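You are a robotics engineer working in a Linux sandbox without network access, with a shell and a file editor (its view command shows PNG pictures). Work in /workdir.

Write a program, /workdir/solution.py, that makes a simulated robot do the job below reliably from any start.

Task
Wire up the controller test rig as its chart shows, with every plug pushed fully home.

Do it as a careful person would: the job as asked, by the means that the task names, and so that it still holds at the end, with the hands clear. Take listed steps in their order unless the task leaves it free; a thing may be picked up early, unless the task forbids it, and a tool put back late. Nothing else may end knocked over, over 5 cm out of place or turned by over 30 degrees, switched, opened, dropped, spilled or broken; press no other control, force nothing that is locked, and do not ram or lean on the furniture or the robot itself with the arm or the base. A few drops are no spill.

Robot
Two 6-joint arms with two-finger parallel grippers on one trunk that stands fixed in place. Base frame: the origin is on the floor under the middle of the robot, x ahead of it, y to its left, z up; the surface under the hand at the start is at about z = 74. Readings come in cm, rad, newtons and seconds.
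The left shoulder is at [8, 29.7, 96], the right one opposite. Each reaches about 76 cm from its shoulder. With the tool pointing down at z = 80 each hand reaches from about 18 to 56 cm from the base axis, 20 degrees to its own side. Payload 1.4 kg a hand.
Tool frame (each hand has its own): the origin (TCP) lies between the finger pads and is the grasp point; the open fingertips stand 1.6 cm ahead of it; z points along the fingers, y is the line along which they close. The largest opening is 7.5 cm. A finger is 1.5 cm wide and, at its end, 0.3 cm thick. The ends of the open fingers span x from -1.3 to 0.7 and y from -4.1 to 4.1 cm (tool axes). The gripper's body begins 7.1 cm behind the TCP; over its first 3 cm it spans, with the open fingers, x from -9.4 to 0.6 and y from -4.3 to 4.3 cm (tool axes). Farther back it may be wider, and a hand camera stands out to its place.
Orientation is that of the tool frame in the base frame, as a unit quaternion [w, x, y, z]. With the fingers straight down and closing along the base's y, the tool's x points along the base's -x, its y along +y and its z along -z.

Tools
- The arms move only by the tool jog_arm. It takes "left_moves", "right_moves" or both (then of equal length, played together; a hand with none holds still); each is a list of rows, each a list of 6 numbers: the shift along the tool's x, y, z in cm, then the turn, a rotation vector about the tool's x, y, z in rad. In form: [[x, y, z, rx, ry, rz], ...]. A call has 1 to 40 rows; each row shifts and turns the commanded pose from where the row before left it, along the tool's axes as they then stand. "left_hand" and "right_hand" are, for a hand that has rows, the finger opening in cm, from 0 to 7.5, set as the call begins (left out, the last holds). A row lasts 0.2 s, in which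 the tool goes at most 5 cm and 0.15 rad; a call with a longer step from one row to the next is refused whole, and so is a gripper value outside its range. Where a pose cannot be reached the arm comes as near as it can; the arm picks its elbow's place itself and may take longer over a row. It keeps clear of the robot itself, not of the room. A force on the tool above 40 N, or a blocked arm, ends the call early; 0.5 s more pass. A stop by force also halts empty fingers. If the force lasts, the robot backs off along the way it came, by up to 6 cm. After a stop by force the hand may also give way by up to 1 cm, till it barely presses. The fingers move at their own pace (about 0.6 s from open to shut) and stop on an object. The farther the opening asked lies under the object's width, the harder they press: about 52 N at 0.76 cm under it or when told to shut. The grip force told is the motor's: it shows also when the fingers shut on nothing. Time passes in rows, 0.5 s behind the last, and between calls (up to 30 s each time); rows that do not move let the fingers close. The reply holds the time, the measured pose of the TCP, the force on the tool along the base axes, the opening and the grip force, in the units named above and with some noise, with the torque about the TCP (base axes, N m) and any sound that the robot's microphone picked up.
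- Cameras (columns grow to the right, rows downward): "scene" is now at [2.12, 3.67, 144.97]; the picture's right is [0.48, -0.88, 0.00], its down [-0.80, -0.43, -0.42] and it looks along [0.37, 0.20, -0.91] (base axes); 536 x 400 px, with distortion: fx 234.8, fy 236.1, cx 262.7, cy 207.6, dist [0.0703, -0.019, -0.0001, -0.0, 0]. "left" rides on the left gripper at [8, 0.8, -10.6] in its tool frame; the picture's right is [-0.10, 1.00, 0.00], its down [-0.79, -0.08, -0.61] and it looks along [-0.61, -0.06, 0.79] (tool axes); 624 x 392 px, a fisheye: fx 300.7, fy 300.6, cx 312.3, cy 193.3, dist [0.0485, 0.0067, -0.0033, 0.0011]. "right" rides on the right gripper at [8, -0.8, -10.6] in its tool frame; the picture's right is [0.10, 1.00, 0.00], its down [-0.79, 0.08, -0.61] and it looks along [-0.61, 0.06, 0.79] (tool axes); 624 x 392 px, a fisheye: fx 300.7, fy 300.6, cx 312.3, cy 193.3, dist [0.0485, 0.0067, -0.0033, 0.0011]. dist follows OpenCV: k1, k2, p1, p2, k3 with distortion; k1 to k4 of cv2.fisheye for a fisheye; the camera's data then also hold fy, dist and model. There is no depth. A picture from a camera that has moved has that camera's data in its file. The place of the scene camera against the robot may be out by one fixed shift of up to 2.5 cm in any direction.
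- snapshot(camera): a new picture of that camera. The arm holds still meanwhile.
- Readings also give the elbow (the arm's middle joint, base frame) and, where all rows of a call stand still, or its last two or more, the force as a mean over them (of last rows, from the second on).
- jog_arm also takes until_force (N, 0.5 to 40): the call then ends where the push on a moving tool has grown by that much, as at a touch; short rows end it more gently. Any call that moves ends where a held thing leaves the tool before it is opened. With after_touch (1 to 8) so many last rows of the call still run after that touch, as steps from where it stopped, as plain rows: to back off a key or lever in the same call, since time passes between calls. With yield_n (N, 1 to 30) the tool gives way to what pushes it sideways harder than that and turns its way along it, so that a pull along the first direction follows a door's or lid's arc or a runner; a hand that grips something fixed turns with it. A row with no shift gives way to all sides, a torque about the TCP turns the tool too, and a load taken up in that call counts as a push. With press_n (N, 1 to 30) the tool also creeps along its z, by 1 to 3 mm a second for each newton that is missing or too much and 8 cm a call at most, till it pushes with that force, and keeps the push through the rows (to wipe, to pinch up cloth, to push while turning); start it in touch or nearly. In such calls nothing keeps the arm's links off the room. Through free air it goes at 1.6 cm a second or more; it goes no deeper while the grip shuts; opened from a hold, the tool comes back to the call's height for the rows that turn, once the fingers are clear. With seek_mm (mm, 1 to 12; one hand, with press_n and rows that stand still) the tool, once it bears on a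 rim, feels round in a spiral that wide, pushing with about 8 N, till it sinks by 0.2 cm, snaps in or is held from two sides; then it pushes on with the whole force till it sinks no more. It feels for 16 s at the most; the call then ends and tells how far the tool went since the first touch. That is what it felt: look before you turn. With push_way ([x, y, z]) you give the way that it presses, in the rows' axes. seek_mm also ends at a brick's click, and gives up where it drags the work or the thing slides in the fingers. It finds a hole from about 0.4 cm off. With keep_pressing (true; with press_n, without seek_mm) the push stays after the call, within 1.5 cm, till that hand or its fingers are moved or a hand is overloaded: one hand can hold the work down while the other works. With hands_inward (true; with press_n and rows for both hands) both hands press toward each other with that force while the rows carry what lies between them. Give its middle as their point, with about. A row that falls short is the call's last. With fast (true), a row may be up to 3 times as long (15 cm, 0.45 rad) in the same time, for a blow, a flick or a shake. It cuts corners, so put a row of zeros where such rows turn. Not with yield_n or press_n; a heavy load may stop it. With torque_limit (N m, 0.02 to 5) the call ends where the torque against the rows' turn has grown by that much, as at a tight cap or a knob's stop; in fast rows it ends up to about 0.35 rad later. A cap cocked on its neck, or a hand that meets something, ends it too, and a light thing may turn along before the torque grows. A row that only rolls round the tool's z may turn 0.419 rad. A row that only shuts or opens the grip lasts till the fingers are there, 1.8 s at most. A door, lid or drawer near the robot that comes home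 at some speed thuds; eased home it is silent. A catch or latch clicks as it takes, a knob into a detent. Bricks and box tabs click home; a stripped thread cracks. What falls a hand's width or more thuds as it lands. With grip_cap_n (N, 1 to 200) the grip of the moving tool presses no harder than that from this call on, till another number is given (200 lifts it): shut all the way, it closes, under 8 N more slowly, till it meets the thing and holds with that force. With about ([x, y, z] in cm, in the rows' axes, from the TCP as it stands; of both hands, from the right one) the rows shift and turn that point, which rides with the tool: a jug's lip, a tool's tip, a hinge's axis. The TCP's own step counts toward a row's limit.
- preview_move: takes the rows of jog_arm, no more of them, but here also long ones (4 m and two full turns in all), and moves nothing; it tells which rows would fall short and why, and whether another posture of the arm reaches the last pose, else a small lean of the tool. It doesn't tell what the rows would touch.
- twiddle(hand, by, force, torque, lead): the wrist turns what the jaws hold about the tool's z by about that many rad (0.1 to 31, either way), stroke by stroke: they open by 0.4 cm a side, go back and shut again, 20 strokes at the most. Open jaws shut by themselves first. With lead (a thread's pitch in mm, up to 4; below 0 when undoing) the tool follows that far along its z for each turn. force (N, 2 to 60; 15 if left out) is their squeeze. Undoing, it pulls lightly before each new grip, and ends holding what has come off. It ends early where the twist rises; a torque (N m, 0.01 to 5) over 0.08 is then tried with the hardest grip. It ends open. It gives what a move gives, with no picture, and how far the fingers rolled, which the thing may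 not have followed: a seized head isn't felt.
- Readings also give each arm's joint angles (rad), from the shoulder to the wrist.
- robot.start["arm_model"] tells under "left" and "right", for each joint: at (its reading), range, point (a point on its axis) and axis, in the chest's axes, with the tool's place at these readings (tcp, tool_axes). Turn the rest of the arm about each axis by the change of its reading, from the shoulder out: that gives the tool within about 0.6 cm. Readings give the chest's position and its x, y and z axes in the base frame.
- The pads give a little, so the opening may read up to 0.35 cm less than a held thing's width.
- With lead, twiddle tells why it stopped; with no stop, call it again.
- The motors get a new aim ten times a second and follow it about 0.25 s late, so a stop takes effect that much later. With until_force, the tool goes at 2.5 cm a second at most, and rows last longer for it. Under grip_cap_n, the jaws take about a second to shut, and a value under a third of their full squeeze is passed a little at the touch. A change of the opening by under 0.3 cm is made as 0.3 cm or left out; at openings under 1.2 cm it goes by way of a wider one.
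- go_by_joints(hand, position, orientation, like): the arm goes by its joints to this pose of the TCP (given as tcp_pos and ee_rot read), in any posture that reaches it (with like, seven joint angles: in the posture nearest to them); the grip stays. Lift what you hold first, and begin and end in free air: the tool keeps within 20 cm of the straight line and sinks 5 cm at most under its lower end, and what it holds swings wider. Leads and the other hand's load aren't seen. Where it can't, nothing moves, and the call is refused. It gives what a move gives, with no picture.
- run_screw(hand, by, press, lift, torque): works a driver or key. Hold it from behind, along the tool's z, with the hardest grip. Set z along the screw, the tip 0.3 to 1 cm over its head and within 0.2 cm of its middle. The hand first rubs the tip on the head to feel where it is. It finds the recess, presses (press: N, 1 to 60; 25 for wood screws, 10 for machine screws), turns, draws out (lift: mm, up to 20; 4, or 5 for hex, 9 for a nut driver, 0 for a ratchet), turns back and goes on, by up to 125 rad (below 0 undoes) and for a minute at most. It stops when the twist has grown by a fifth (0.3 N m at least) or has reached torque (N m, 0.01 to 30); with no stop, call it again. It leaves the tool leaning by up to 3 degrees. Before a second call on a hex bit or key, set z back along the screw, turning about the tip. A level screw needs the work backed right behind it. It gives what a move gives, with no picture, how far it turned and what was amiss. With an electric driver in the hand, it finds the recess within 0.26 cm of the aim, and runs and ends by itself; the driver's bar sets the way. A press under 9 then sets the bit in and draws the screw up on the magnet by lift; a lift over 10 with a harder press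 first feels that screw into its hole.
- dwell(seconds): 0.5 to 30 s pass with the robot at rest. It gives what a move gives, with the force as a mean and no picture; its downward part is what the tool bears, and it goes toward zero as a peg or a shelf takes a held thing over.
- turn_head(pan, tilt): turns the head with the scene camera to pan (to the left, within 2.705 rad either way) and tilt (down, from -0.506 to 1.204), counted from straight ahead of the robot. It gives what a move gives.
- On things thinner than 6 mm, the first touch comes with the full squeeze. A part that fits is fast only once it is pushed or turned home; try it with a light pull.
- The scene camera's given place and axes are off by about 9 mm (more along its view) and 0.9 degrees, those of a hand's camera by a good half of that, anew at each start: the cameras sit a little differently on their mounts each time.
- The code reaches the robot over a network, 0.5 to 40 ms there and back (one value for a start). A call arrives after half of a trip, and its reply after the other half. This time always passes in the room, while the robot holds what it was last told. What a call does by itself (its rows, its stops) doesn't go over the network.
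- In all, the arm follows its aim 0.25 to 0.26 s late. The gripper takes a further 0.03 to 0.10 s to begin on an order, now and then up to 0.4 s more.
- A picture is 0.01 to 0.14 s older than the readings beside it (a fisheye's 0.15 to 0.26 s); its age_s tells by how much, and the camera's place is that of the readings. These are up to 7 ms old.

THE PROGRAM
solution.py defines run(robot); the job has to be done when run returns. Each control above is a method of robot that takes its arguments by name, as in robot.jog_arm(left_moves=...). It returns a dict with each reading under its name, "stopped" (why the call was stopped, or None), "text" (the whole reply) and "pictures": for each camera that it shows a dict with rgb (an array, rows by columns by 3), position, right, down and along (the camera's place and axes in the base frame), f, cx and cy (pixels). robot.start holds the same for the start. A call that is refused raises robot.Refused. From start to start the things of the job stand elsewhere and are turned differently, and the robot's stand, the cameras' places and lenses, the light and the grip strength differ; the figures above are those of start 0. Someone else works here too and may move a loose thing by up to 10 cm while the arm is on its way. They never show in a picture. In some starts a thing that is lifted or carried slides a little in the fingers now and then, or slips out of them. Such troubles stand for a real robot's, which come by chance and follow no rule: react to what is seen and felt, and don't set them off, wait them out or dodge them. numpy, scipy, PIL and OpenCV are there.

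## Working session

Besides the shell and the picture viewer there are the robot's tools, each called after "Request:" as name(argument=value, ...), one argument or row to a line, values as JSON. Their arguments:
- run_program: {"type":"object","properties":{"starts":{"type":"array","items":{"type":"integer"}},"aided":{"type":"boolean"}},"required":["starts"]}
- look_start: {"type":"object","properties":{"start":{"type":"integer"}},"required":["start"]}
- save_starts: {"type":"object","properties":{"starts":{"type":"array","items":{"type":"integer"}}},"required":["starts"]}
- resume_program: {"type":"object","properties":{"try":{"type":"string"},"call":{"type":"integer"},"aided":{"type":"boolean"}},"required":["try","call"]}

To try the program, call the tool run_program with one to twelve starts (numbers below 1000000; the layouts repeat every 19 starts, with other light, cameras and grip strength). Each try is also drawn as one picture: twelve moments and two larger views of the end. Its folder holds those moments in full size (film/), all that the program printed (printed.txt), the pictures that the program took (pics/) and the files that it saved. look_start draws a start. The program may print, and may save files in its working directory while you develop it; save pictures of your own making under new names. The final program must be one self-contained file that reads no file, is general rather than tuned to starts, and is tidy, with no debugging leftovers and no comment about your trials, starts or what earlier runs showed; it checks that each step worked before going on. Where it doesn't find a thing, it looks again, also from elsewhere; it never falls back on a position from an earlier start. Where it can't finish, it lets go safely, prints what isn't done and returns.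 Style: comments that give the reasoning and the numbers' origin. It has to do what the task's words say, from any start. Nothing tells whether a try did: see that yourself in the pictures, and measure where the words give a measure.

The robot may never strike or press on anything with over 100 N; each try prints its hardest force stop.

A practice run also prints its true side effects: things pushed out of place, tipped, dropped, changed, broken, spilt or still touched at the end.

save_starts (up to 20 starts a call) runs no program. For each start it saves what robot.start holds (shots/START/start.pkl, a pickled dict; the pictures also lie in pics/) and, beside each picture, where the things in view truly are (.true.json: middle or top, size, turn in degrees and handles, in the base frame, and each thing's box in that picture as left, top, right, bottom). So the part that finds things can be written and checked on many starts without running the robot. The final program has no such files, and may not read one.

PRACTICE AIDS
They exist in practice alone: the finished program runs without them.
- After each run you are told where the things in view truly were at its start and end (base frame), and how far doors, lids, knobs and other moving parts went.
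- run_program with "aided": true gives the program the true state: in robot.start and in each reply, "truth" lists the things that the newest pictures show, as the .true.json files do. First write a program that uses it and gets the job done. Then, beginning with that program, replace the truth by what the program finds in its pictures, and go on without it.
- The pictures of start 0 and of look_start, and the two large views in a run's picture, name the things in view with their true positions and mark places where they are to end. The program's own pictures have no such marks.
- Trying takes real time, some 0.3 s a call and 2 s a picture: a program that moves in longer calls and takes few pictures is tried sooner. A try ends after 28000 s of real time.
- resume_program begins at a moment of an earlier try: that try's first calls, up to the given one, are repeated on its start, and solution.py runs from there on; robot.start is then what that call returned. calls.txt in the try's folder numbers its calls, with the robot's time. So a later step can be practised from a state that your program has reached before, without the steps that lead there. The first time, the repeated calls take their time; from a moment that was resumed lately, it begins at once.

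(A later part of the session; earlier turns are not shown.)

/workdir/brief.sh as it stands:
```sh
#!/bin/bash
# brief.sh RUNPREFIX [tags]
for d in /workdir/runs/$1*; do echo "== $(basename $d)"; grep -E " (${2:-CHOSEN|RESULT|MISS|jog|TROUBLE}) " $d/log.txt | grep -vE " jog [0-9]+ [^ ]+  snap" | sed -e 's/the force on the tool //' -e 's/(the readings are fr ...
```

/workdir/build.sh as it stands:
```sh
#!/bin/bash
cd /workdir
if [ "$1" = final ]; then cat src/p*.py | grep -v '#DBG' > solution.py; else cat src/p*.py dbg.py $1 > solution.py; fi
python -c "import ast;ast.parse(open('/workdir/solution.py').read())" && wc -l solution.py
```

Request:
run_program(
  starts=[70,71,72,73,74,75],
)

```text
start 70: the program ran to its end; ended at 690 s after 456 calls; force stops 0; side effects: none; picture: runs/033_start70/film.png
truly, at the start (base frame, cm): green lead middle [25.1, 37.2, 74.2]; green audio plug middle [36.8, 40.3, 74.5], turned -98.0 degrees; green audio plug middle [35.5, 31.2, 74.5], turned -98.0 degrees; yellow lead middle [32.4, 20.4, 74.2]; yellow slim data plug middle [42.2, 26.8, 74.5], turned -80.0 degrees; yellow wide data plug middle [43.9, 17.8, 74.5], turned -80.0 degrees; red lead middle [27.2, 15.0, 74.4]; red barrel plug middle [38.9, 13.9, 74.6], turned -118.0 degrees; red barrel plug middle [34.6, 5.6, 74.6], turned -120.0 degrees; blue lead middle [26.7, -8.2, 74.2]; blue video plug middle [36.0, -0.9, 74.6], turned -75.0 degrees; blue video plug middle [38.3, -9.8, 74.6], turned -75.0 degrees; door lever middle [8.9, 52.2, 102.1], turned to -0.0 degrees (shut 0.0, open 40.0); stick module carton middle [37.0, -28.6, 75.0], turned -90.0 degrees; battery carton middle [46.0, -28.6, 74.9], turned -90.0 degrees
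truly, at the end (base frame, cm): green lead middle [36.4, 30.9, 75.6]; green audio plug middle [47.1, 38.0, 77.2], turned -90.0 degrees; green audio plug middle [47.1, 23.7, 77.2], turned -90.0 degrees; yellow lead middle [36.7, 22.9, 75.5]; yellow slim data plug middle [46.7, 31.7, 77.2], turned -89.0 degrees; yellow wide data plug middle [46.8, 14.5, 77.2], turned -90.0 degrees; red lead middle [36.2, 3.6, 75.6]; red barrel plug middle [46.8, 9.9, 77.2], turned -89.0 degrees; red barrel plug middle [46.9, -2.1, 77.2], turned -89.0 degrees; blue lead middle [36.5, -2.6, 75.4]; blue video plug middle [46.8, 5.3, 77.1], turned -90.0 degrees; blue video plug middle [46.8, -10.5, 77.2], turned -91.0 degrees; stick module carton middle [37.0, -28.6, 75.0], turned -90.0 degrees; battery carton middle [46.0, -28.6, 74.9], turned -90.0 degrees; door lever middle [8.9, 52.2, 102.1], turned to -0.0 degrees (shut 0.0, open 40.0); spares box left back ear middle [37.3, -37.2, 74.1], turned to 0.0 degrees (shut 90.0, open 0.0)
truly, parts that move: door lever turns from 0 (shut) to 40 (open) degrees: -0 at the start, -0 to -0 on the way, -0 at the end; spares box left side turns from 90 (shut) to 0 (open) degrees: 0 at the start, 0 to 0 on the way, 0 at the end; spares box left back ear turns from 90 (shut) to 0 (open) degrees: 0 at the start, 0 to 0 on the way, 0 at the end; spares box left lid wing turns from 90 (shut) to 0 (open) degrees: 0 at the start, 0 to 0 on the way, 0 at the end
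green lead: the plug is no longer where it was seen
blue lead: the plug is no longer where it was seen
All plugs are home.

start 71: the program ran to its end; ended at 707 s after 488 calls; force stops 0; side effects: none; picture: runs/033_start71/film.png
truly, at the start (base frame, cm): green lead middle [31.7, 40.3, 74.2]; green audio plug middle [43.5, 42.3, 74.5], turned -103.0 degrees; green audio plug middle [41.5, 33.3, 74.5], turned -103.0 degrees; yellow lead middle [25.6, 21.7, 74.4]; yellow slim data plug middle [36.9, 26.3, 74.5], turned -90.0 degrees; yellow wide data plug middle [35.8, 16.7, 74.6], turned -89.0 degrees; red lead middle [32.5, 15.2, 74.2]; red barrel plug middle [43.7, 19.1, 74.6], turned -94.0 degrees; red barrel plug middle [43.1, 10.0, 74.6], turned -94.0 degrees; blue lead middle [29.4, -12.1, 74.2]; blue video plug middle [37.1, -3.2, 74.6], turned -64.0 degrees; blue video plug middle [41.1, -11.5, 74.6], turned -64.0 degrees; door lever middle [8.9, 52.2, 102.1], turned to -0.0 degrees (shut 0.0, open 40.0); stick module carton middle [37.0, -28.6, 75.0], turned -90.0 degrees; battery carton middle [46.0, -28.6, 74.9], turned -90.0 degrees; spares box left side middle [29.0, -37.2, 74.1], turned to 0.0 degrees (shut 90.0, open 0.0)
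truly, at the end (base frame, cm): green lead middle [36.4, 30.8, 75.6]; green audio plug middle [47.1, 38.0, 77.2], turned -90.0 degrees; green audio plug middle [47.1, 23.7, 77.2], turned -90.0 degrees; yellow lead middle [36.6, 22.9, 75.5]; yellow slim data plug middle [46.7, 31.6, 77.2], turned -88.0 degrees; yellow wide data plug middle [46.8, 14.4, 77.2], turned -89.0 degrees; red lead middle [36.2, 3.8, 75.6]; red barrel plug middle [46.9, 9.9, 77.2], turned -90.0 degrees; red barrel plug middle [46.9, -2.1, 77.2], turned -90.0 degrees; blue lead middle [36.5, -2.6, 75.5]; blue video plug middle [46.8, 5.2, 77.2], turned -89.0 degrees; blue video plug middle [46.8, -10.5, 77.2], turned -91.0 degrees; stick module carton middle [37.0, -28.6, 75.0], turned -90.0 degrees; battery carton middle [46.0, -28.6, 74.9], turned -90.0 degrees; door lever middle [8.9, 52.2, 102.1], turned to -0.0 degrees (shut 0.0, open 40.0); spares box left back ear middle [37.3, -37.2, 74.1], turned to 0.0 degrees (shut 90.0, open 0.0)
truly, parts that move: door lever turns from 0 (shut) to 40 (open) degrees: -0 at the start, -0 to -0 on the way, -0 at the end; spares box left side turns from 90 (shut) to 0 (open) degrees: 0 at the start, 0 to 0 on the way, 0 at the end; spares box left back ear turns from 90 (shut) to 0 (open) degrees: 0 at the start, 0 to 0 on the way, 0 at the end; spares box left lid wing turns from 90 (shut) to 0 (open) degrees: 0 at the start, 0 to 0 on the way, 0 at the end
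green lead: the plug is no longer where it was seen
yellow lead: the plug is no longer where it was seen
yellow lead: the plug is no longer where it was seen
All plugs are home.

start 72: the program ran to its end; ended at 932 s after 647 calls; force stops 0; side effects: none; picture: runs/033_start72/film.png
truly, at the start (base frame, cm): green lead middle [24.5, 22.9, 74.3]; green audio plug middle [33.2, 31.2, 74.5], turned -68.0 degrees; green audio plug middle [36.4, 23.4, 74.6], turned -66.0 degrees; yellow lead middle [30.0, 23.7, 74.3]; yellow slim data plug middle [40.9, 27.5, 74.5], turned -94.0 degrees; yellow wide data plug middle [40.6, 18.3, 74.5], turned -92.0 degrees; red lead middle [26.8, 11.3, 74.2]; red barrel plug middle [38.5, 12.9, 74.6], turned -105.0 degrees; red barrel plug middle [36.1, 4.0, 74.6], turned -105.0 degrees; blue lead middle [31.4, -6.0, 74.2]; blue video plug middle [42.8, -2.8, 74.6], turned -97.0 degrees; blue video plug middle [41.6, -11.9, 74.6], turned -97.0 degrees; door lever middle [8.9, 52.2, 102.1], turned to -0.0 degrees (shut 0.0, open 40.0); stick module carton middle [37.0, -28.6, 75.0], turned -90.0 degrees; battery carton middle [46.0, -28.6, 74.9], turned -90.0 degrees; spares box left side middle [29.0, -37.2, 74.1], turned to 0.0 degrees (shut 90.0, open 0.0)
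truly, at the end (base frame, cm): green lead middle [36.4, 30.9, 75.6]; green audio plug middle [47.1, 38.0, 77.2], turned -90.0 degrees; green audio plug middle [47.1, 23.7, 77.2], turned -89.0 degrees; yellow lead middle [36.7, 23.1, 75.5]; yellow slim data plug middle [46.7, 31.7, 77.2], turned -90.0 degrees; yellow wide data plug middle [46.8, 14.5, 77.2], turned -91.0 degrees; red lead middle [36.2, 3.7, 75.6]; red barrel plug middle [46.8, 9.9, 77.2], turned -89.0 degrees; red barrel plug middle [46.9, -2.1, 77.2], turned -90.0 degrees; blue lead middle [36.5, -2.6, 75.5]; blue video plug middle [46.8, 5.3, 77.2], turned -90.0 degrees; blue video plug middle [46.8, -10.5, 77.2], turned -91.0 degrees; stick module carton middle [37.0, -28.6, 75.0], turned -90.0 degrees; battery carton middle [46.0, -28.6, 74.9], turned -90.0 degrees; door lever middle [8.9, 52.2, 102.1], turned to -0.0 degrees (shut 0.0, open 40.0); spares box left back ear middle [37.3, -37.2, 74.1], turned to 0.0 degrees (shut 90.0, open 0.0)
truly, parts that move: door lever turns from 0 (shut) to 40 (open) degrees: -0 at the start, -0 to -0 on the way, -0 at the end; spares box left side turns from 90 (shut) to 0 (open) degrees: 0 at the start, 0 to 0 on the way, 0 at the end; spares box left back ear turns from 90 (shut) to 0 (open) degrees: 0 at the start, 0 to 0 on the way, 0 at the end; spares box left lid wing turns from 90 (shut) to 0 (open) degrees: 0 at the start, 0 to 0 on the way, 0 at the end
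red lead: the plug is no longer where it was seen
yellow lead: the plug is no longer where it was seen
All plugs are home.

start 73: the program ran to its end; ended at 637 s after 429 calls; force stops 0; side effects: none; picture: runs/033_start73/film.png
truly, at the start (base frame, cm): green lead middle [30.3, 41.5, 74.2]; green audio plug middle [42.2, 39.6, 74.5], turned -122.0 degrees; green audio plug middle [37.3, 31.7, 74.5], turned -122.0 degrees; yellow lead middle [26.7, 16.5, 74.3]; yellow slim data plug middle [34.5, 25.2, 74.5], turned -65.0 degrees; yellow wide data plug middle [38.5, 16.9, 74.5], turned -64.0 degrees; red lead middle [26.6, 10.3, 74.3]; red barrel plug middle [38.2, 11.5, 74.6], turned -109.0 degrees; red barrel plug middle [35.8, 2.6, 74.6], turned -107.0 degrees; blue lead middle [27.5, -14.5, 74.2]; blue video plug middle [35.7, -6.1, 74.6], turned -67.0 degrees; blue video plug middle [39.3, -14.6, 74.6], turned -67.0 degrees; stick module carton middle [37.0, -28.6, 75.0], turned -90.0 degrees; door lever middle [8.9, 52.2, 102.1], turned to -0.0 degrees (shut 0.0, open 40.0); battery carton middle [46.0, -28.6, 74.9], turned -90.0 degrees; spares box left side middle [29.0, -37.2, 74.1], turned to 0.0 degrees (shut 90.0, open 0.0)
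truly, at the end (base frame, cm): green lead middle [36.4, 30.9, 75.6]; green audio plug middle [47.1, 38.0, 77.2], turned -90.0 degrees; green audio plug middle [47.1, 23.7, 77.2], turned -90.0 degrees; yellow lead middle [36.6, 23.0, 75.6]; yellow slim data plug middle [46.7, 31.7, 77.2], turned -89.0 degrees; yellow wide data plug middle [46.8, 14.5, 77.2], turned -90.0 degrees; red lead middle [36.2, 4.0, 75.5]; red barrel plug middle [46.9, 9.9, 77.2], turned -90.0 degrees; red barrel plug middle [46.9, -2.1, 77.2], turned -90.0 degrees; blue lead middle [36.5, -2.5, 75.6]; blue video plug middle [46.8, 5.3, 77.2], turned -89.0 degrees; blue video plug middle [46.8, -10.5, 77.1], turned -91.0 degrees; stick module carton middle [37.0, -28.6, 75.0], turned -90.0 degrees; battery carton middle [46.0, -28.6, 74.9], turned -90.0 degrees; door lever middle [8.9, 52.2, 102.1], turned to -0.0 degrees (shut 0.0, open 40.0); spares box left back ear middle [37.3, -37.2, 74.1], turned to 0.0 degrees (shut 90.0, open 0.0)
truly, parts that move: door lever turns from 0 (shut) to 40 (open) degrees: -0 at the start, -0 to -0 on the way, -0 at the end; spares box left side turns from 90 (shut) to 0 (open) degrees: 0 at the start, 0 to 0 on the way, 0 at the end; spares box left back ear turns from 90 (shut) to 0 (open) degrees: 0 at the start, 0 to 0 on the way, 0 at the end; spares box left lid wing turns from 90 (shut) to 0 (open) degrees: 0 at the start, 0 to 0 on the way, 0 at the end
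All plugs are home.

start 74: the program ran to its end; ended at 670 s after 473 calls; force stops 0; side effects: none; picture: runs/033_start74/film.png
truly, at the start (base frame, cm): green lead middle [25.8, 31.9, 74.2]; green audio plug middle [36.4, 37.6, 74.5], turned -84.0 degrees; green audio plug middle [37.3, 28.5, 74.5], turned -84.0 degrees; yellow lead middle [23.7, 17.5, 74.2]; yellow slim data plug middle [35.8, 23.5, 74.5], turned -75.0 degrees; yellow wide data plug middle [32.9, 13.2, 74.5], turned -83.0 degrees; red lead middle [26.5, 6.2, 74.2]; red barrel plug middle [36.8, 8.8, 74.6], turned -105.0 degrees; red barrel plug middle [37.8, 0.9, 74.6], turned -96.0 degrees; blue lead middle [30.7, -7.0, 74.2]; blue video plug middle [42.5, -6.7, 74.6], turned -112.0 degrees; blue video plug middle [39.2, -15.2, 74.6], turned -112.0 degrees; spares box left side middle [29.0, -37.2, 74.1], turned to 0.0 degrees (shut 90.0, open 0.0); spares box left back ear middle [37.3, -37.2, 74.1], turned to 0.0 degrees (shut 90.0, open 0.0); stick module carton middle [37.0, -28.6, 75.0], turned -90.0 degrees; spares box left front ear middle [20.5, -37.2, 74.1], turned to -0.0 degrees (shut 90.0, open 0.0)
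truly, at the end (base frame, cm): green lead middle [36.4, 30.8, 75.7]; green audio plug middle [47.1, 38.0, 77.2], turned -90.0 degrees; green audio plug middle [47.1, 23.7, 77.2], turned -90.0 degrees; yellow lead middle [36.7, 23.1, 75.5]; yellow slim data plug middle [46.7, 31.7, 77.2], turned -90.0 degrees; yellow wide data plug middle [46.8, 14.5, 77.2], turned -90.0 degrees; red lead middle [36.2, 3.7, 75.5]; red barrel plug middle [46.8, 9.9, 77.2], turned -90.0 degrees; red barrel plug middle [46.9, -2.1, 77.2], turned -90.0 degrees; blue lead middle [36.5, -2.6, 75.7]; blue video plug middle [46.8, 5.3, 77.2], turned -90.0 degrees; blue video plug middle [46.8, -10.5, 77.2], turned -91.0 degrees; stick module carton middle [37.0, -28.6, 75.0], turned -90.0 degrees; battery carton middle [46.0, -28.6, 74.9], turned -90.0 degrees; door lever middle [8.9, 52.2, 102.1], turned to -0.0 degrees (shut 0.0, open 40.0); spares box left back ear middle [37.3, -37.2, 74.1], turned to 0.0 degrees (shut 90.0, open 0.0)
truly, parts that move: spares box left side turns from 90 (shut) to 0 (open) degrees: 0 at the start, 0 to 0 on the way, 0 at the end; spares box left back ear turns from 90 (shut) to 0 (open) degrees: 0 at the start, 0 to 0 on the way, 0 at the end; spares box left front ear turns from 90 (shut) to 0 (open) degrees: -0 at the start, -0 to -0 on the way, -0 at the end; spares box left lid wing turns from 90 (shut) to 0 (open) degrees: 0 at the start, 0 to 0 on the way, 0 at the end; door lever turns from 0 (shut) to 40 (open) degrees: -0 at the start, -0 to -0 on the way, -0 at the end
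blue lead: the plug is no longer where it was seen
blue lead: the plug is no longer where it was seen
blue lead: the plug is no longer where it was seen
All plugs are home.

start 75: the program ran to its end; ended at 593 s after 408 calls; force stops 0; side effects: none; picture: runs/033_start75/film.png
truly, at the start (base frame, cm): green lead middle [24.9, 32.6, 74.4]; green audio plug middle [36.2, 37.3, 74.5], turned -89.0 degrees; green audio plug middle [35.8, 27.7, 74.5], turned -91.0 degrees; yellow lead middle [30.5, 25.6, 74.2]; yellow slim data plug middle [42.0, 27.7, 74.5], turned -106.0 degrees; yellow wide data plug middle [40.0, 18.5, 74.5], turned -103.0 degrees; red lead middle [28.7, 2.0, 74.2]; red barrel plug middle [38.0, 9.2, 74.6], turned -75.0 degrees; red barrel plug middle [40.4, 0.3, 74.6], turned -75.0 degrees; blue lead middle [31.3, -9.0, 74.2]; blue video plug middle [42.1, -4.3, 74.6], turned -90.0 degrees; blue video plug middle [42.1, -13.5, 74.6], turned -90.0 degrees; spares box left side middle [29.0, -37.2, 74.1], turned to 0.0 degrees (shut 90.0, open 0.0); spares box left back ear middle [37.3, -37.2, 74.1], turned to 0.0 degrees (shut 90.0, open 0.0); stick module carton middle [37.0, -28.6, 75.0], turned -90.0 degrees; spares box left front ear middle [20.5, -37.2, 74.1], turned to -0.0 degrees (shut 90.0, open 0.0)
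truly, at the end (base frame, cm): green lead middle [36.4, 30.8, 75.7]; green audio plug middle [47.1, 38.0, 77.2], turned -90.0 degrees; green audio plug middle [47.1, 23.7, 77.2], turned -90.0 degrees; yellow lead middle [36.6, 23.2, 75.5]; yellow slim data plug middle [46.7, 31.7, 77.2], turned -89.0 degrees; yellow wide data plug middle [46.8, 14.5, 77.2], turned -90.0 degrees; red lead middle [36.2, 4.1, 75.6]; red barrel plug middle [46.8, 9.9, 77.2], turned -90.0 degrees; red barrel plug middle [46.9, -2.1, 77.2], turned -90.0 degrees; blue lead middle [36.5, -2.7, 75.7]; blue video plug middle [46.8, 5.3, 77.2], turned -89.0 degrees; blue video plug middle [46.9, -10.5, 77.2], turned -90.0 degrees; stick module carton middle [37.0, -28.6, 75.0], turned -90.0 degrees; battery carton middle [46.0, -28.6, 74.9], turned -90.0 degrees; door lever middle [8.9, 52.2, 102.1], turned to -0.0 degrees (shut 0.0, open 40.0); spares box left back ear middle [37.3, -37.2, 74.1], turned to 0.0 degrees (shut 90.0, open 0.0)
truly, parts that move: spares box left side turns from 90 (shut) to 0 (open) degrees: 0 at the start, 0 to 0 on the way, 0 at the end; spares box left back ear turns from 90 (shut) to 0 (open) degrees: 0 at the start, 0 to 0 on the way, 0 at the end; spares box left front ear turns from 90 (shut) to 0 (open) degrees: -0 at the start, -0 to -0 on the way, -0 at the end; door lever turns from 0 (shut) to 40 (open) degrees: -0 at the start, -0 to -0 on the way, -0 at the end; spares box left lid wing turns from 90 (shut) to 0 (open) degrees: 0 at the start, 0 to 0 on the way, 0 at the end
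green lead: the plug is no longer where it was seen
red lead: the plug is no longer where it was seen
All plugs are home.
```

```bash
cd /workdir; cp -r src src_033; W=170 ./brief.sh 033 "RESULT|MISS|jog|SHORT" | grep -v "RESULT .* snap"; grep -h TEXT runs/033*/log.txt | sed 's/.*TEXT//' | sed 's/[-0-9.]\+/#/g' | sort | uniq -c | cut -c1-400; grep -h " lag " runs/033*/log.txt | sed 's/.*\[//;s/\]//' | python -c "
import sys,numpy as np
a=np.abs(np.loadtxt(sys.stdin));print(np.percentile(a,[50,90,99,100],axis=0).round(1))"; W=130 ./brief.sh 033_start72 "CHOSEN|TROUBLE|INJECT|RESULT"
```

```text
== 033_start70
== 033_start71
== 033_start72
628 l #176 jog 6 None  pop [-1.9  1.8  1.4] [ 0.02 -0.03 -0.06] [-8.63 10.   -0.85] [0.19 0.45 2.25 0.1  1.64 0.12]
== 033_start73
== 033_start74
== 033_start75
     24  
      1  heard: pop
     12  heard: snap
[[1.  0.7 0.8 0.1 0.3 0.3]
 [2.5 1.8 2.2 0.4 0.6 0.8]
 [3.9 3.1 3.6 0.6 0.9 1.4]
 [5.1 4.1 4.6 0.9 2.4 2.1]]
== 033_start72
34 l #10 CHOSEN barrel 12 V cost 5.2 room 3.00 False shed 0.0 22 1.9 0 False [-11.    -7.36   1.49]
73 l #21 INJECT moved blue [ 0.15 -0.67]
76 r #21 CHOSEN video IN cost 0.6 room 3.00 False shed 0.0 40 1.9 0 False 
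130 r #37 RESULT IN snap 19 [0.12 0.07 0.  ] [-3.5  0.5 -0.4]
138 l #39 CHOSEN video VIDEO cost 0.6 room 3.00 False shed 0.0 40 1.9 0 False 
205 l #59 RESULT VIDEO snap 19 [-0.18  0.04  0.05] [-1.2  0.  -5.6]
214 l #61 CHOSEN audio AUDIO cost 0.5 room 3.00 False shed 0.0 40 1.9 0 False 
236 l #66 INJECT slide [ 0.28  0.1  -0.1 ]
272 l #77 RESULT AUDIO snap 22 [ 0.33 -0.06 -0.04] [ 2.5 -0.6 -6.2]
280 l #79 CHOSEN barrel 12 V cost 0.6 room 2.49 False shed 0.0 40 2.2 0 False 
349 l #98 RESULT 12 V snap 19 [-0.05  0.01  0.07] [-0.6 -3.1  0.6]
357 l #100 INJECT moved green [2.84 7.75]
357 l #100 CHOSEN barrel POWER cost 0.4 room 3.00 False shed 0.0 40 1.9 0 False 
368 l #101 TROUBLE the plug is no longer where it was seen
382 l #105 CHOSEN audio HEADSET cost 1.2 room 3.00 False shed 0.0 40 1.9 0 False 
448 l #124 RESULT HEADSET snap 19 [-0.18 -0.06  0.12] [-5.7 -0.3  8.2]
456 l #126 CHOSEN barrel POWER cost 4.0 room 3.00 False shed 0.0 40 1.9 0 False 
518 l #144 RESULT POWER snap 19 [-0.16 -0.    0.02] [-2.5 -0.5 -1.6]
526 l #146 CHOSEN wide PAD 2 cost 4.0 room 2.47 False shed 0.0 40 1.9 0 False 
593 l #165 RESULT PAD 2 snap 22 [ 0.03  0.01 -0.01] [ 1.5 -2.5 -5.5]
600 l #167 CHOSEN audio AUDIO cost 17.4 room 3.00 False shed 0.0 36 1.6 0 False [-11.   18.8  22.2]
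652 l #184 INJECT moved green [ 0.06 -0.46]
652 l #184 CHOSEN slim DATA cost 6.9 room 3.00 False shed 0.0 36 1.9 0 False [-5.   15.05 28.81]
659 l #185 TROUBLE the plug is no longer where it was seen
672 l #189 CHOSEN slim DATA cost 6.9 room 3.00 False shed 0.0 36 1.9 0 False [-5.   15.05 28.79]
710 l #201 CHOSEN slim DATA cost 9.2 room 3.00 False shed 0.0 22 1.9 0 False [-5.   14.71 27.2 ]
749 l #214 CHOSEN audio AUDIO cost 10.6 room 3.00 False shed 0.0 22 1.9 0 False [-11.    18.4  -12.31]
783 l #224 CHOSEN slim DATA cost 8.9 room 3.00 False shed 0.0 40 1.9 0 False 
809 l #230 INJECT slide [ 0.31 -0.04  0.14]
851 l #243 RESULT DATA snap 19 [ 0.23  0.02 -0.03] [-2.4 -0.7 -2.7]
858 l #245 CHOSEN audio AUDIO cost 2.3 room 1.35 False shed 2.6 40 2.2 0 False 
920 l #262 RESULT AUDIO snap 22 [-0.12 -0.04  0.08] [ 1.2 -0.4 -2.6]
```

View /workdir/runs/033_start72/tops.png

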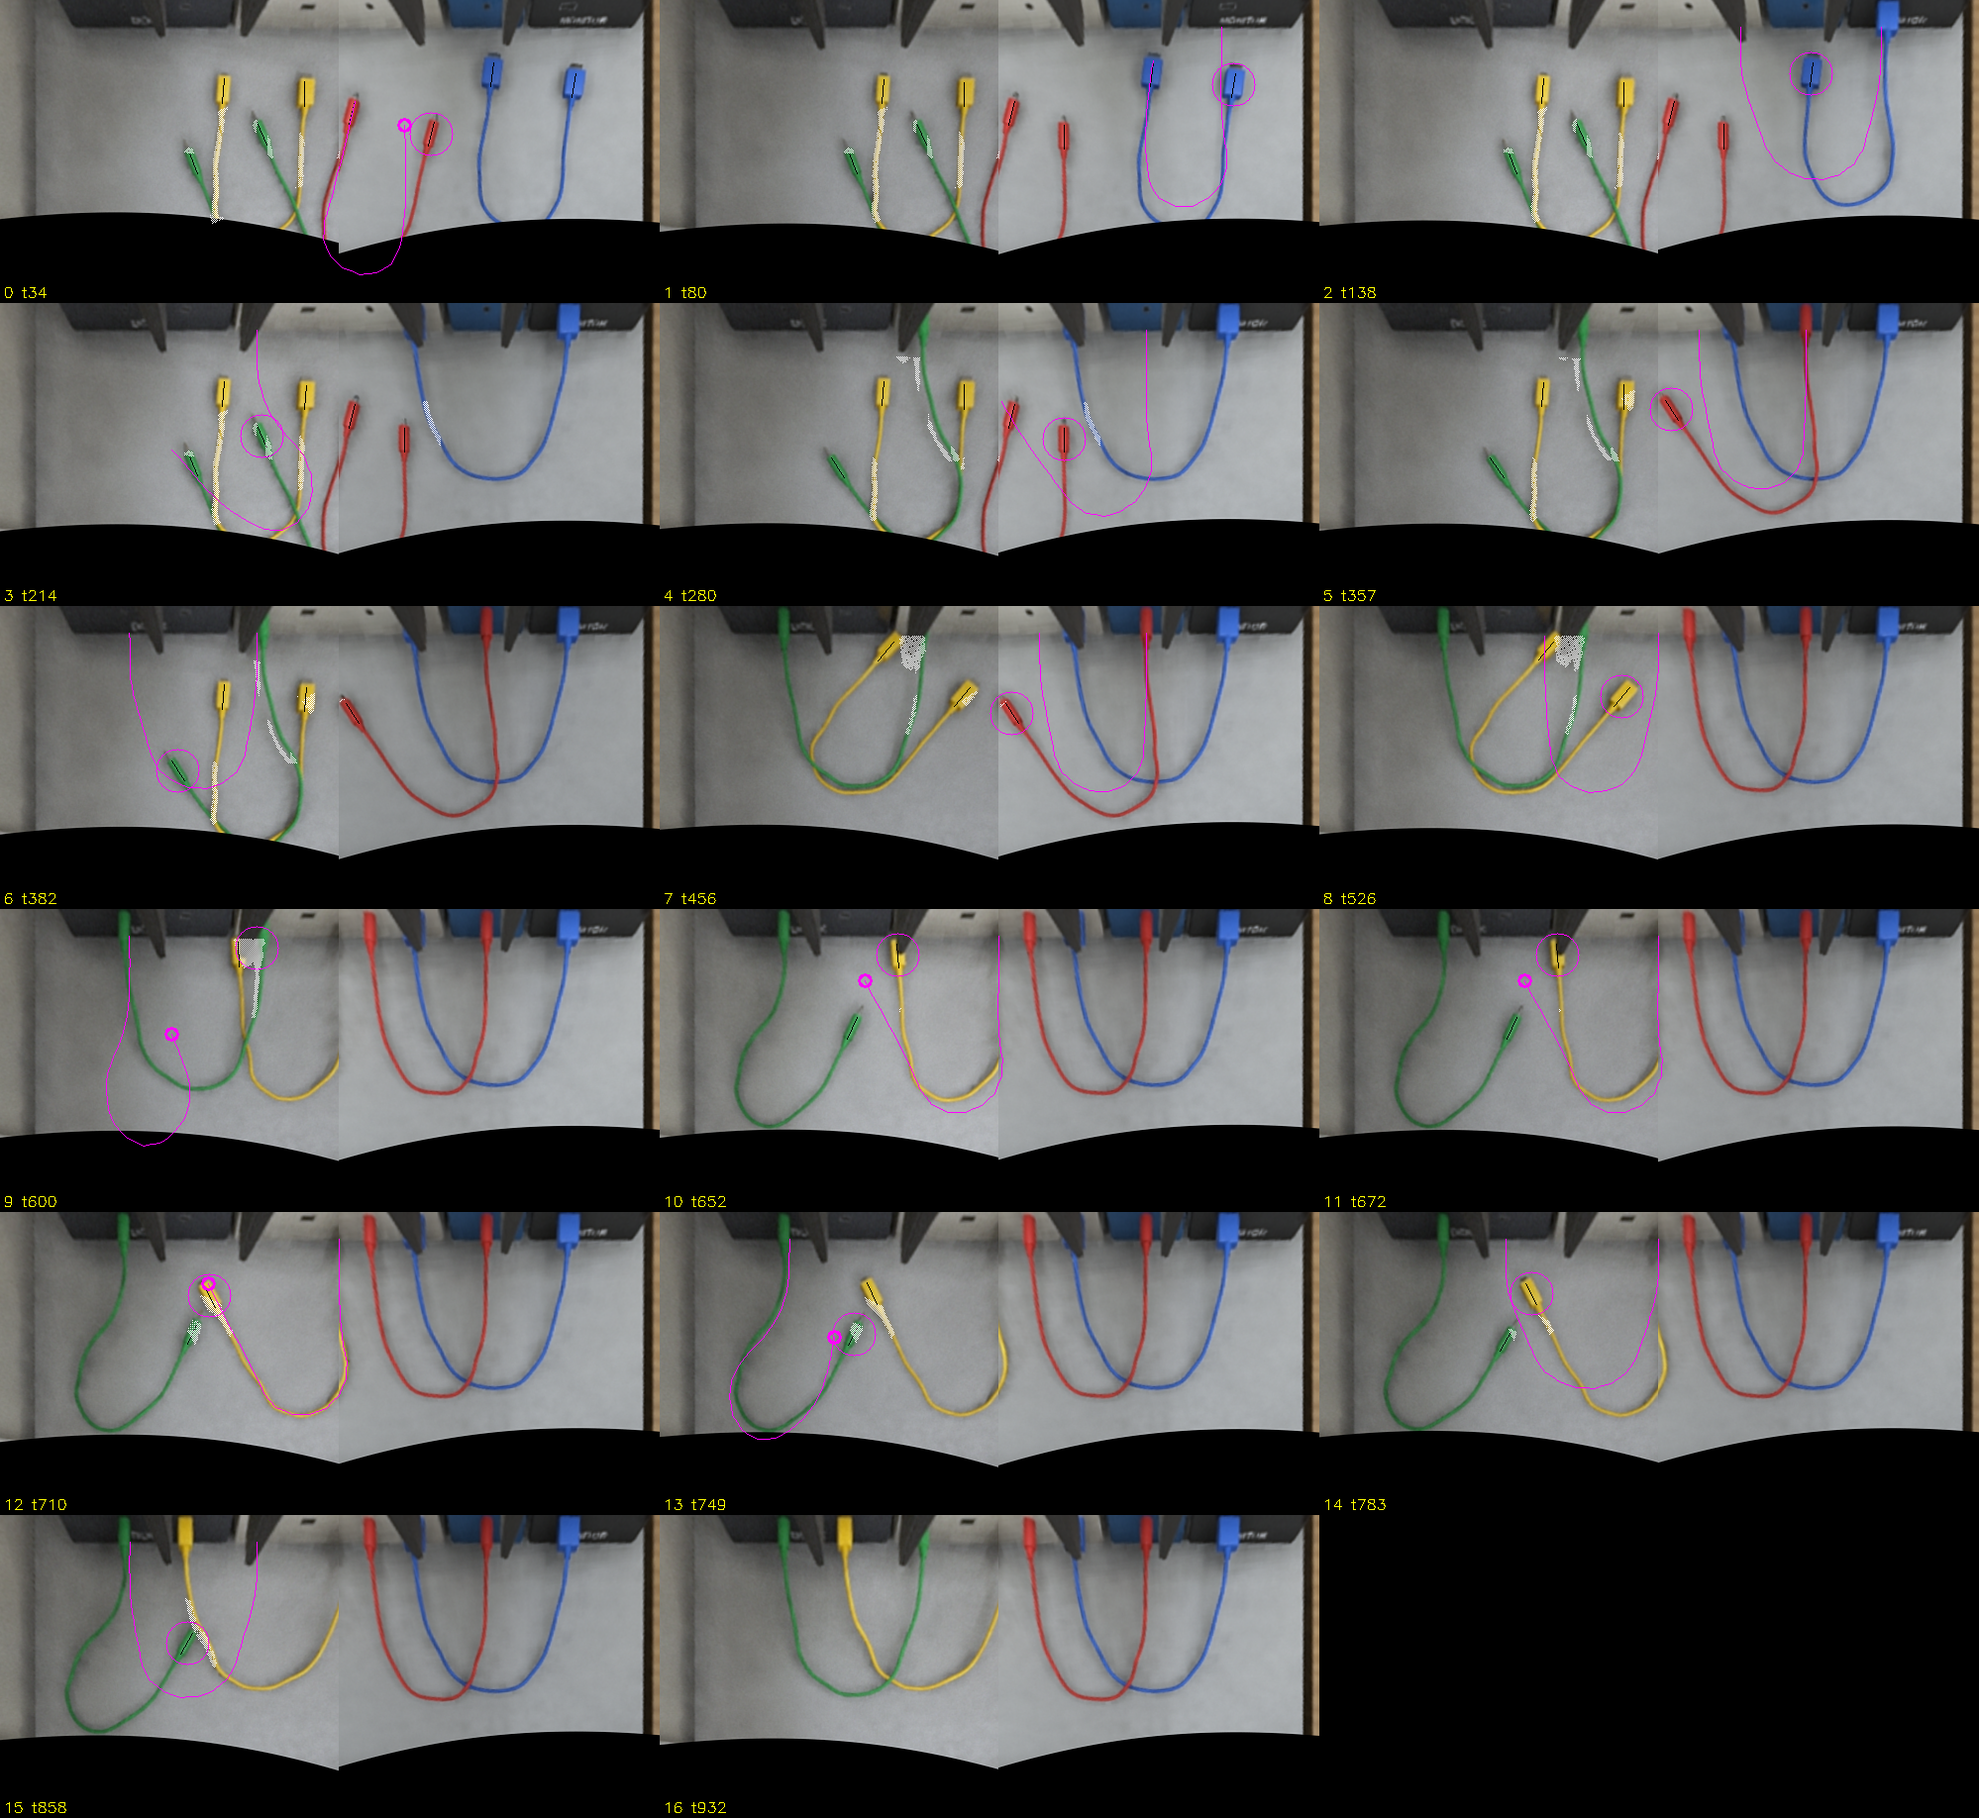

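```bash
cd /workdir && (echo "SEED=0;RATES={'shuffle':(.4,3)}"; cat stress.py) > exp.py; ./build.sh exp.py
```

```text
1858 solution.py
```

Request:
run_program(
  starts=[76,77,78,79,80,81],
)

```text
start 76: the program ran to its end; ended at 1003 s after 692 calls; force stops 0; side effects: none; picture: runs/034_start76/film.png
truly, at the start (base frame, cm): green lead middle [26.4, 31.9, 74.2]; green audio plug middle [35.7, 39.6, 74.5], turned -73.0 degrees; green audio plug middle [38.4, 30.9, 74.5], turned -73.0 degrees; yellow lead middle [25.4, 20.8, 74.3]; yellow slim data plug middle [35.7, 26.3, 74.5], turned -83.0 degrees; yellow wide data plug middle [36.6, 17.3, 74.5], turned -87.0 degrees; red lead middle [30.4, 18.5, 74.2]; red barrel plug middle [41.8, 21.7, 74.6], turned -97.0 degrees; red barrel plug middle [40.6, 12.6, 74.6], turned -96.0 degrees; blue lead middle [23.6, -4.8, 74.2]; blue video plug middle [34.5, -0.3, 74.6], turned -91.0 degrees; blue video plug middle [34.4, -9.5, 74.6], turned -91.0 degrees; door lever middle [8.9, 52.2, 102.1], turned to -0.0 degrees (shut 0.0, open 40.0); stick module carton middle [37.0, -28.6, 75.0], turned -90.0 degrees; battery carton middle [46.0, -28.6, 74.9], turned -90.0 degrees; spares box left side middle [29.0, -37.2, 74.1], turned to 0.0 degrees (shut 90.0, open 0.0)
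truly, at the end (base frame, cm): green lead middle [36.4, 30.9, 75.6]; green audio plug middle [47.1, 38.0, 77.2], turned -90.0 degrees; green audio plug middle [47.1, 23.7, 77.2], turned -90.0 degrees; yellow lead middle [36.6, 23.0, 75.6]; yellow slim data plug middle [46.7, 31.7, 77.2], turned -89.0 degrees; yellow wide data plug middle [46.8, 14.5, 77.2], turned -91.0 degrees; red lead middle [36.2, 3.7, 75.6]; red barrel plug middle [46.9, 9.9, 77.2], turned -90.0 degrees; red barrel plug middle [46.9, -2.1, 77.2], turned -90.0 degrees; blue lead middle [36.5, -2.6, 75.5]; blue video plug middle [46.8, 5.3, 77.2], turned -90.0 degrees; blue video plug middle [46.8, -10.5, 77.2], turned -91.0 degrees; stick module carton middle [37.0, -28.6, 75.0], turned -90.0 degrees; battery carton middle [46.0, -28.6, 74.9], turned -90.0 degrees; door lever middle [8.9, 52.2, 102.1], turned to -0.0 degrees (shut 0.0, open 40.0); spares box left back ear middle [37.3, -37.2, 74.1], turned to 0.0 degrees (shut 90.0, open 0.0)
truly, parts that move: door lever turns from 0 (shut) to 40 (open) degrees: -0 at the start, -0 to -0 on the way, -0 at the end; spares box left side turns from 90 (shut) to 0 (open) degrees: 0 at the start, 0 to 0 on the way, 0 at the end; spares box left back ear turns from 90 (shut) to 0 (open) degrees: 0 at the start, 0 to 0 on the way, 0 at the end; spares box left lid wing turns from 90 (shut) to 0 (open) degrees: 0 at the start, 0 to 0 on the way, 0 at the end
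All plugs are home.

start 77: the program ran to its end; ended at 690 s after 471 calls; force stops 0; side effects: none; picture: runs/034_start77/film.png
truly, at the start (base frame, cm): green lead middle [25.5, 30.7, 74.2]; green audio plug middle [35.4, 37.0, 74.5], turned -79.0 degrees; green audio plug middle [37.5, 28.1, 74.5], turned -83.0 degrees; yellow lead middle [26.3, 27.6, 74.3]; yellow slim data plug middle [36.4, 32.9, 74.5], turned -85.0 degrees; yellow wide data plug middle [37.7, 23.8, 74.5], turned -87.0 degrees; red lead middle [26.4, 10.6, 74.2]; red barrel plug middle [34.0, 19.6, 74.6], turned -64.0 degrees; red barrel plug middle [38.1, 11.4, 74.6], turned -64.0 degrees; blue lead middle [24.4, -4.3, 74.2]; blue video plug middle [34.1, 2.4, 74.6], turned -79.0 degrees; blue video plug middle [35.9, -6.7, 74.6], turned -79.0 degrees; door lever middle [8.9, 57.2, 102.1], turned to -0.0 degrees (shut 0.0, open 40.0); stick module carton middle [37.0, -23.6, 75.0], turned -90.0 degrees; battery carton middle [46.0, -23.6, 74.9], turned -90.0 degrees; spares box left side middle [29.0, -32.2, 74.1], turned to 0.0 degrees (shut 90.0, open 0.0)
truly, at the end (base frame, cm): green lead middle [36.3, 35.8, 75.6]; green audio plug middle [47.0, 43.0, 77.2], turned -90.0 degrees; green audio plug middle [47.0, 28.7, 77.2], turned -90.0 degrees; yellow lead middle [36.6, 28.1, 75.7]; yellow slim data plug middle [46.7, 36.7, 77.2], turned -90.0 degrees; yellow wide data plug middle [46.8, 19.5, 77.2], turned -90.0 degrees; red lead middle [36.2, 9.0, 75.6]; red barrel plug middle [46.8, 14.9, 77.2], turned -90.0 degrees; red barrel plug middle [46.9, 2.9, 77.2], turned -90.0 degrees; blue lead middle [36.5, 2.4, 75.6]; blue video plug middle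 [46.8, 10.2, 77.2], turned -89.0 degrees; blue video plug middle [46.8, -5.5, 77.2], turned -90.0 degrees; stick module carton middle [37.0, -23.6, 75.0], turned -90.0 degrees; battery carton middle [46.0, -23.6, 74.9], turned -90.0 degrees; door lever middle [8.9, 57.2, 102.1], turned to -0.0 degrees (shut 0.0, open 40.0); spares box left back ear middle [37.3, -32.2, 74.1], turned to 0.0 degrees (shut 90.0, open 0.0)
truly, parts that move: door lever turns from 0 (shut) to 40 (open) degrees: -0 at the start, -0 to -0 on the way, -0 at the end; spares box left side turns from 90 (shut) to 0 (open) degrees: 0 at the start, 0 to 0 on the way, 0 at the end; spares box left back ear turns from 90 (shut) to 0 (open) degrees: 0 at the start, 0 to 0 on the way, 0 at the end; spares box left front ear turns from 90 (shut) to 0 (open) degrees: -0 at the start, -0 to -0 on the way, -0 at the end; spares box left lid wing turns from 90 (shut) to 0 (open) degrees: 0 at the start, 0 to 0 on the way, 0 at the end
All plugs are home.

start 78: the program ran to its end; ended at 1430 s after 982 calls; force stops 0; side effects: none; picture: runs/034_start78/film.png
truly, at the start (base frame, cm): green lead middle [28.4, 28.6, 74.4]; green audio plug middle [34.9, 39.0, 74.5], turned -52.0 degrees; green audio plug middle [40.0, 31.1, 74.6], turned -55.0 degrees; yellow lead middle [30.7, 27.3, 74.2]; yellow slim data plug middle [42.3, 25.2, 74.5], turned -125.0 degrees; yellow wide data plug middle [37.1, 17.5, 74.5], turned -119.0 degrees; red lead middle [31.5, 10.3, 74.2]; red barrel plug middle [43.3, 11.1, 74.6], turned -109.0 degrees; red barrel plug middle [40.2, 2.4, 74.6], turned -109.0 degrees; blue lead middle [29.2, -9.2, 74.2]; blue video plug middle [39.6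, -3.6, 74.6], turned -85.0 degrees; blue video plug middle [40.4, -12.8, 74.6], turned -85.0 degrees; spares box left side middle [29.0, -37.2, 74.1], turned to 0.0 degrees (shut 90.0, open 0.0); spares box left back ear middle [37.3, -37.2, 74.1], turned to 0.0 degrees (shut 90.0, open 0.0); spares box middle [29.0, -48.0, 74.1], turned -90.0 degrees; spares box left front ear middle [20.5, -37.2, 74.1], turned to -0.0 degrees (shut 90.0, open 0.0)
truly, at the end (base frame, cm): green lead middle [36.4, 30.8, 75.6]; green audio plug middle [47.1, 38.0, 77.2], turned -90.0 degrees; green audio plug middle [47.1, 23.7, 77.2], turned -90.0 degrees; yellow lead middle [36.6, 23.1, 75.6]; yellow slim data plug middle [46.7, 31.7, 77.2], turned -90.0 degrees; yellow wide data plug middle [46.8, 14.5, 77.1], turned -90.0 degrees; red lead middle [36.2, 3.6, 75.6]; red barrel plug middle [46.9, 9.9, 77.2], turned -90.0 degrees; red barrel plug middle [46.9, -2.1, 77.2], turned -90.0 degrees; blue lead middle [36.4, -2.3, 75.7]; blue video plug middle [46.8, 5.3, 77.2], turned -90.0 degrees; blue video plug middle [46.7, -10.4, 77.2], turned -93.0 degrees; stick module carton middle [37.0, -28.6, 75.0], turned -90.0 degrees; battery carton middle [46.0, -28.6, 74.9], turned -90.0 degrees; door lever middle [8.9, 52.2, 102.1], turned to -0.0 degrees (shut 0.0, open 40.0); spares box left back ear middle [37.3, -37.2, 74.1], turned to 0.0 degrees (shut 90.0, open 0.0)
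truly, parts that move: spares box left side turns from 90 (shut) to 0 (open) degrees: 0 at the start, 0 to 0 on the way, 0 at the end; spares box left back ear turns from 90 (shut) to 0 (open) degrees: 0 at the start, 0 to 0 on the way, 0 at the end; spares box left front ear turns from 90 (shut) to 0 (open) degrees: -0 at the start, -0 to -0 on the way, -0 at the end; door lever turns from 0 (shut) to 40 (open) degrees: -0 at the start, -0 to -0 on the way, -0 at the end; spares box left lid wing turns from 90 (shut) to 0 (open) degrees: 0 at the start, 0 to 0 on the way, 0 at the end
red lead: the plug is no longer where it was seen
red lead: the plug is no longer where it was seen
red lead: the plug is no longer where it was seen
red lead: the plug is no longer where it was seen
All plugs are home.

start 79: the program ran to its end; ended at 628 s after 418 calls; force stops 0; side effects: none; picture: runs/034_start79/film.png
truly, at the start (base frame, cm): green lead middle [30.4, 39.5, 74.2]; green audio plug middle [41.0, 45.1, 74.5], turned -85.0 degrees; green audio plug middle [41.9, 36.0, 74.5], turned -85.0 degrees; yellow lead middle [26.2, 18.5, 74.2]; yellow slim data plug middle [35.3, 25.8, 74.5], turned -75.0 degrees; yellow wide data plug middle [37.9, 17.0, 74.5], turned -75.0 degrees; red lead middle [31.0, 4.9, 74.2]; red barrel plug middle [41.7, 9.2, 74.6], turned -88.0 degrees; red barrel plug middle [42.0, 0.0, 74.6], turned -88.0 degrees; blue lead middle [28.3, -11.1, 74.2]; blue video plug middle [35.0, -1.4, 74.6], turned -58.0 degrees; blue video plug middle [39.9, -9.2, 74.6], turned -58.0 degrees; door lever middle [8.9, 52.2, 102.1], turned to -0.0 degrees (shut 0.0, open 40.0); stick module carton middle [37.0, -28.6, 75.0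], turned -90.0 degrees; battery carton middle [46.0, -28.6, 74.9], turned -90.0 degrees; spares box left side middle [29.0, -37.2, 74.1], turned to 0.0 degrees (shut 90.0, open 0.0)
truly, at the end (base frame, cm): green lead middle [36.4, 30.7, 75.7]; green audio plug middle [47.1, 38.0, 77.2], turned -89.0 degrees; green audio plug middle [47.1, 23.7, 77.2], turned -90.0 degrees; yellow lead middle [36.7, 23.1, 75.5]; yellow slim data plug middle [46.7, 31.7, 77.2], turned -90.0 degrees; yellow wide data plug middle [46.8, 14.5, 77.2], turned -90.0 degrees; red lead middle [36.2, 4.6, 75.6]; red barrel plug middle [46.9, 9.9, 77.2], turned -89.0 degrees; red barrel plug middle [46.9, -2.1, 77.2], turned -90.0 degrees; blue lead middle [36.5, -2.7, 75.6]; blue video plug middle [46.8, 5.3, 77.2], turned -90.0 degrees; blue video plug middle [46.8, -10.5, 77.2], turned -90.0 degrees; stick module carton middle [37.0, -28.6, 75.0], turned -90.0 degrees; battery carton middle [46.0, -28.6, 74.9], turned -90.0 degrees; door lever middle [8.9, 52.2, 102.1], turned to -0.0 degrees (shut 0.0, open 40.0); spares box left back ear middle [37.3, -37.2, 74.1], turned to 0.0 degrees (shut 90.0, open 0.0)
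truly, parts that move: door lever turns from 0 (shut) to 40 (open) degrees: -0 at the start, -0 to -0 on the way, -0 at the end; spares box left side turns from 90 (shut) to 0 (open) degrees: 0 at the start, 0 to 0 on the way, 0 at the end; spares box left back ear turns from 90 (shut) to 0 (open) degrees: 0 at the start, 0 to 0 on the way, 0 at the end; spares box left lid wing turns from 90 (shut) to 0 (open) degrees: 0 at the start, 0 to 0 on the way, 0 at the end
All plugs are home.

start 80: the program ran to its end; ended at 784 s after 520 calls; force stops 0; side effects: none; picture: runs/034_start80/film.png
truly, at the start (base frame, cm): green lead middle [31.5, 30.4, 74.2]; green audio plug middle [37.9, 40.6, 74.5], turned -54.0 degrees; green audio plug middle [43.2, 33.1, 74.5], turned -55.0 degrees; yellow lead middle [37.2, 18.3, 74.2]; yellow slim data plug middle [46.4, 25.5, 74.5], turned -76.0 degrees; yellow wide data plug middle [48.8, 16.6, 74.5], turned -75.0 degrees; red lead middle [31.1, 13.6, 74.4]; red barrel plug middle [39.7, 20.8, 74.6], turned -75.0 degrees; red barrel plug middle [43.3, 12.6, 74.6], turned -75.0 degrees; blue lead middle [34.8, -2.6, 74.2]; blue video plug middle [43.3, 5.5, 74.6], turned -69.0 degrees; blue video plug middle [46.6, -3.1, 74.6], turned -69.0 degrees; door lever middle [13.9, 62.2, 102.1], turned to -0.0 degrees (shut 0.0, open 40.0); stick module carton middle [42.0, -18.6, 75.0], turned -90.0 degrees; spares box left front ear middle [25.5, -27.2, 74.1], turned to -0.0 degrees (shut 90.0, open 0.0); spares box left side middle [34.0, -27.2, 74.1], turned to 0.0 degrees (shut 90.0, open 0.0)
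truly, at the end (base frame, cm): green lead middle [41.4, 40.9, 75.5]; green audio plug middle [52.1, 48.0, 77.2], turned -90.0 degrees; green audio plug middle [52.1, 33.7, 77.2], turned -90.0 degrees; yellow lead middle [42.5, 30.6, 75.7]; yellow slim data plug middle [51.7, 41.6, 77.2], turned -90.0 degrees; yellow wide data plug middle [51.8, 24.4, 77.2], turned -88.0 degrees; red lead middle [41.8, 16.2, 75.6]; red barrel plug middle [51.9, 19.9, 77.2], turned -90.0 degrees; red barrel plug middle [51.9, 7.9, 77.2], turned -90.0 degrees; blue lead middle [41.5, 7.5, 75.6]; blue video plug middle [51.8, 15.3, 77.2], turned -90.0 degrees; blue video plug middle [51.8, -0.5, 77.2], turned -90.0 degrees; stick module carton middle [42.0, -18.6, 75.0], turned -90.0 degrees; battery carton middle [51.0, -18.6, 74.9], turned -90.0 degrees; spares box left back ear middle [42.3, -27.2, 74.1], turned to 0.0 degrees (shut 90.0, open 0.0); spares box left side middle [34.0, -27.2, 74.1], turned to 0.0 degrees (shut 90.0, open 0.0)
truly, parts that move: door lever turns from 0 (shut) to 40 (open) degrees: -0 at the start, -0 to -0 on the way, -0 at the end; spares box left front ear turns from 90 (shut) to 0 (open) degrees: -0 at the start, -0 to -0 on the way, -0 at the end; spares box left side turns from 90 (shut) to 0 (open) degrees: 0 at the start, 0 to 0 on the way, 0 at the end; spares box left back ear turns from 90 (shut) to 0 (open) degrees: 0 at the start, 0 to 0 on the way, 0 at the end; spares box left lid wing turns from 90 (shut) to 0 (open) degrees: 0 at the start, 0 to 0 on the way, 0 at the end
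All plugs are home.

start 81: the program ran to its end; ended at 794 s after 519 calls; force stops 0; side effects: none; picture: runs/034_start81/film.png
truly, at the start (base frame, cm): green lead middle [25.0, 31.9, 74.2]; green audio plug middle [36.9, 33.9, 74.5], turned -104.0 degrees; green audio plug middle [34.4, 23.8, 74.5], turned -107.0 degrees; yellow lead middle [26.7, 20.9, 74.3]; yellow slim data plug middle [35.7, 29.3, 74.5], turned -66.0 degrees; yellow wide data plug middle [38.2, 19.7, 74.5], turned -74.0 degrees; red lead middle [30.7, 9.1, 74.2]; red barrel plug middle [40.7, 15.4, 74.6], turned -80.0 degrees; red barrel plug middle [42.2, 6.4, 74.6], turned -80.0 degrees; blue lead middle [30.3, -2.0, 74.2]; blue video plug middle [41.9, 0.3, 74.6], turned -102.0 degrees; blue video plug middle [40.0, -8.7, 74.6], turned -102.0 degrees; spares box left side middle [29.0, -37.2, 74.1], turned to 0.0 degrees (shut 90.0, open 0.0); spares box left back ear middle [37.3, -37.2, 74.1], turned to 0.0 degrees (shut 90.0, open 0.0); stick module carton middle [37.0, -28.6, 75.0], turned -90.0 degrees; spares box left front ear middle [20.5, -37.2, 74.1], turned to -0.0 degrees (shut 90.0, open 0.0)
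truly, at the end (base frame, cm): green lead middle [36.4, 30.8, 75.6]; green audio plug middle [47.1, 38.0, 77.2], turned -90.0 degrees; green audio plug middle [47.1, 23.7, 77.2], turned -90.0 degrees; yellow lead middle [36.5, 22.9, 75.6]; yellow slim data plug middle [46.6, 31.6, 77.2], turned -88.0 degrees; yellow wide data plug middle [46.8, 14.5, 77.2], turned -89.0 degrees; red lead middle [36.2, 3.7, 75.6]; red barrel plug middle [46.9, 9.9, 77.2], turned -90.0 degrees; red barrel plug middle [46.9, -2.1, 77.2], turned -90.0 degrees; blue lead middle [36.5, -2.8, 75.4]; blue video plug middle [46.8, 5.2, 77.1], turned -89.0 degrees; blue video plug middle [46.8, -10.5, 77.2], turned -90.0 degrees; stick module carton middle [37.0, -28.6, 75.0], turned -90.0 degrees; battery carton middle [46.0, -28.6, 74.9], turned -90.0 degrees; door lever middle [8.9, 52.2, 102.1], turned to -0.0 degrees (shut 0.0, open 40.0); spares box left back ear middle [37.3, -37.2, 74.1], turned to 0.0 degrees (shut 90.0, open 0.0)
truly, parts that move: spares box left side turns from 90 (shut) to 0 (open) degrees: 0 at the start, 0 to 0 on the way, 0 at the end; spares box left back ear turns from 90 (shut) to 0 (open) degrees: 0 at the start, 0 to 0 on the way, 0 at the end; spares box left front ear turns from 90 (shut) to 0 (open) degrees: -0 at the start, -0 to -0 on the way, -0 at the end; door lever turns from 0 (shut) to 40 (open) degrees: -0 at the start, -0 to -0 on the way, -0 at the end; spares box left lid wing turns from 90 (shut) to 0 (open) degrees: 0 at the start, 0 to 0 on the way, 0 at the end
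All plugs are home.
```

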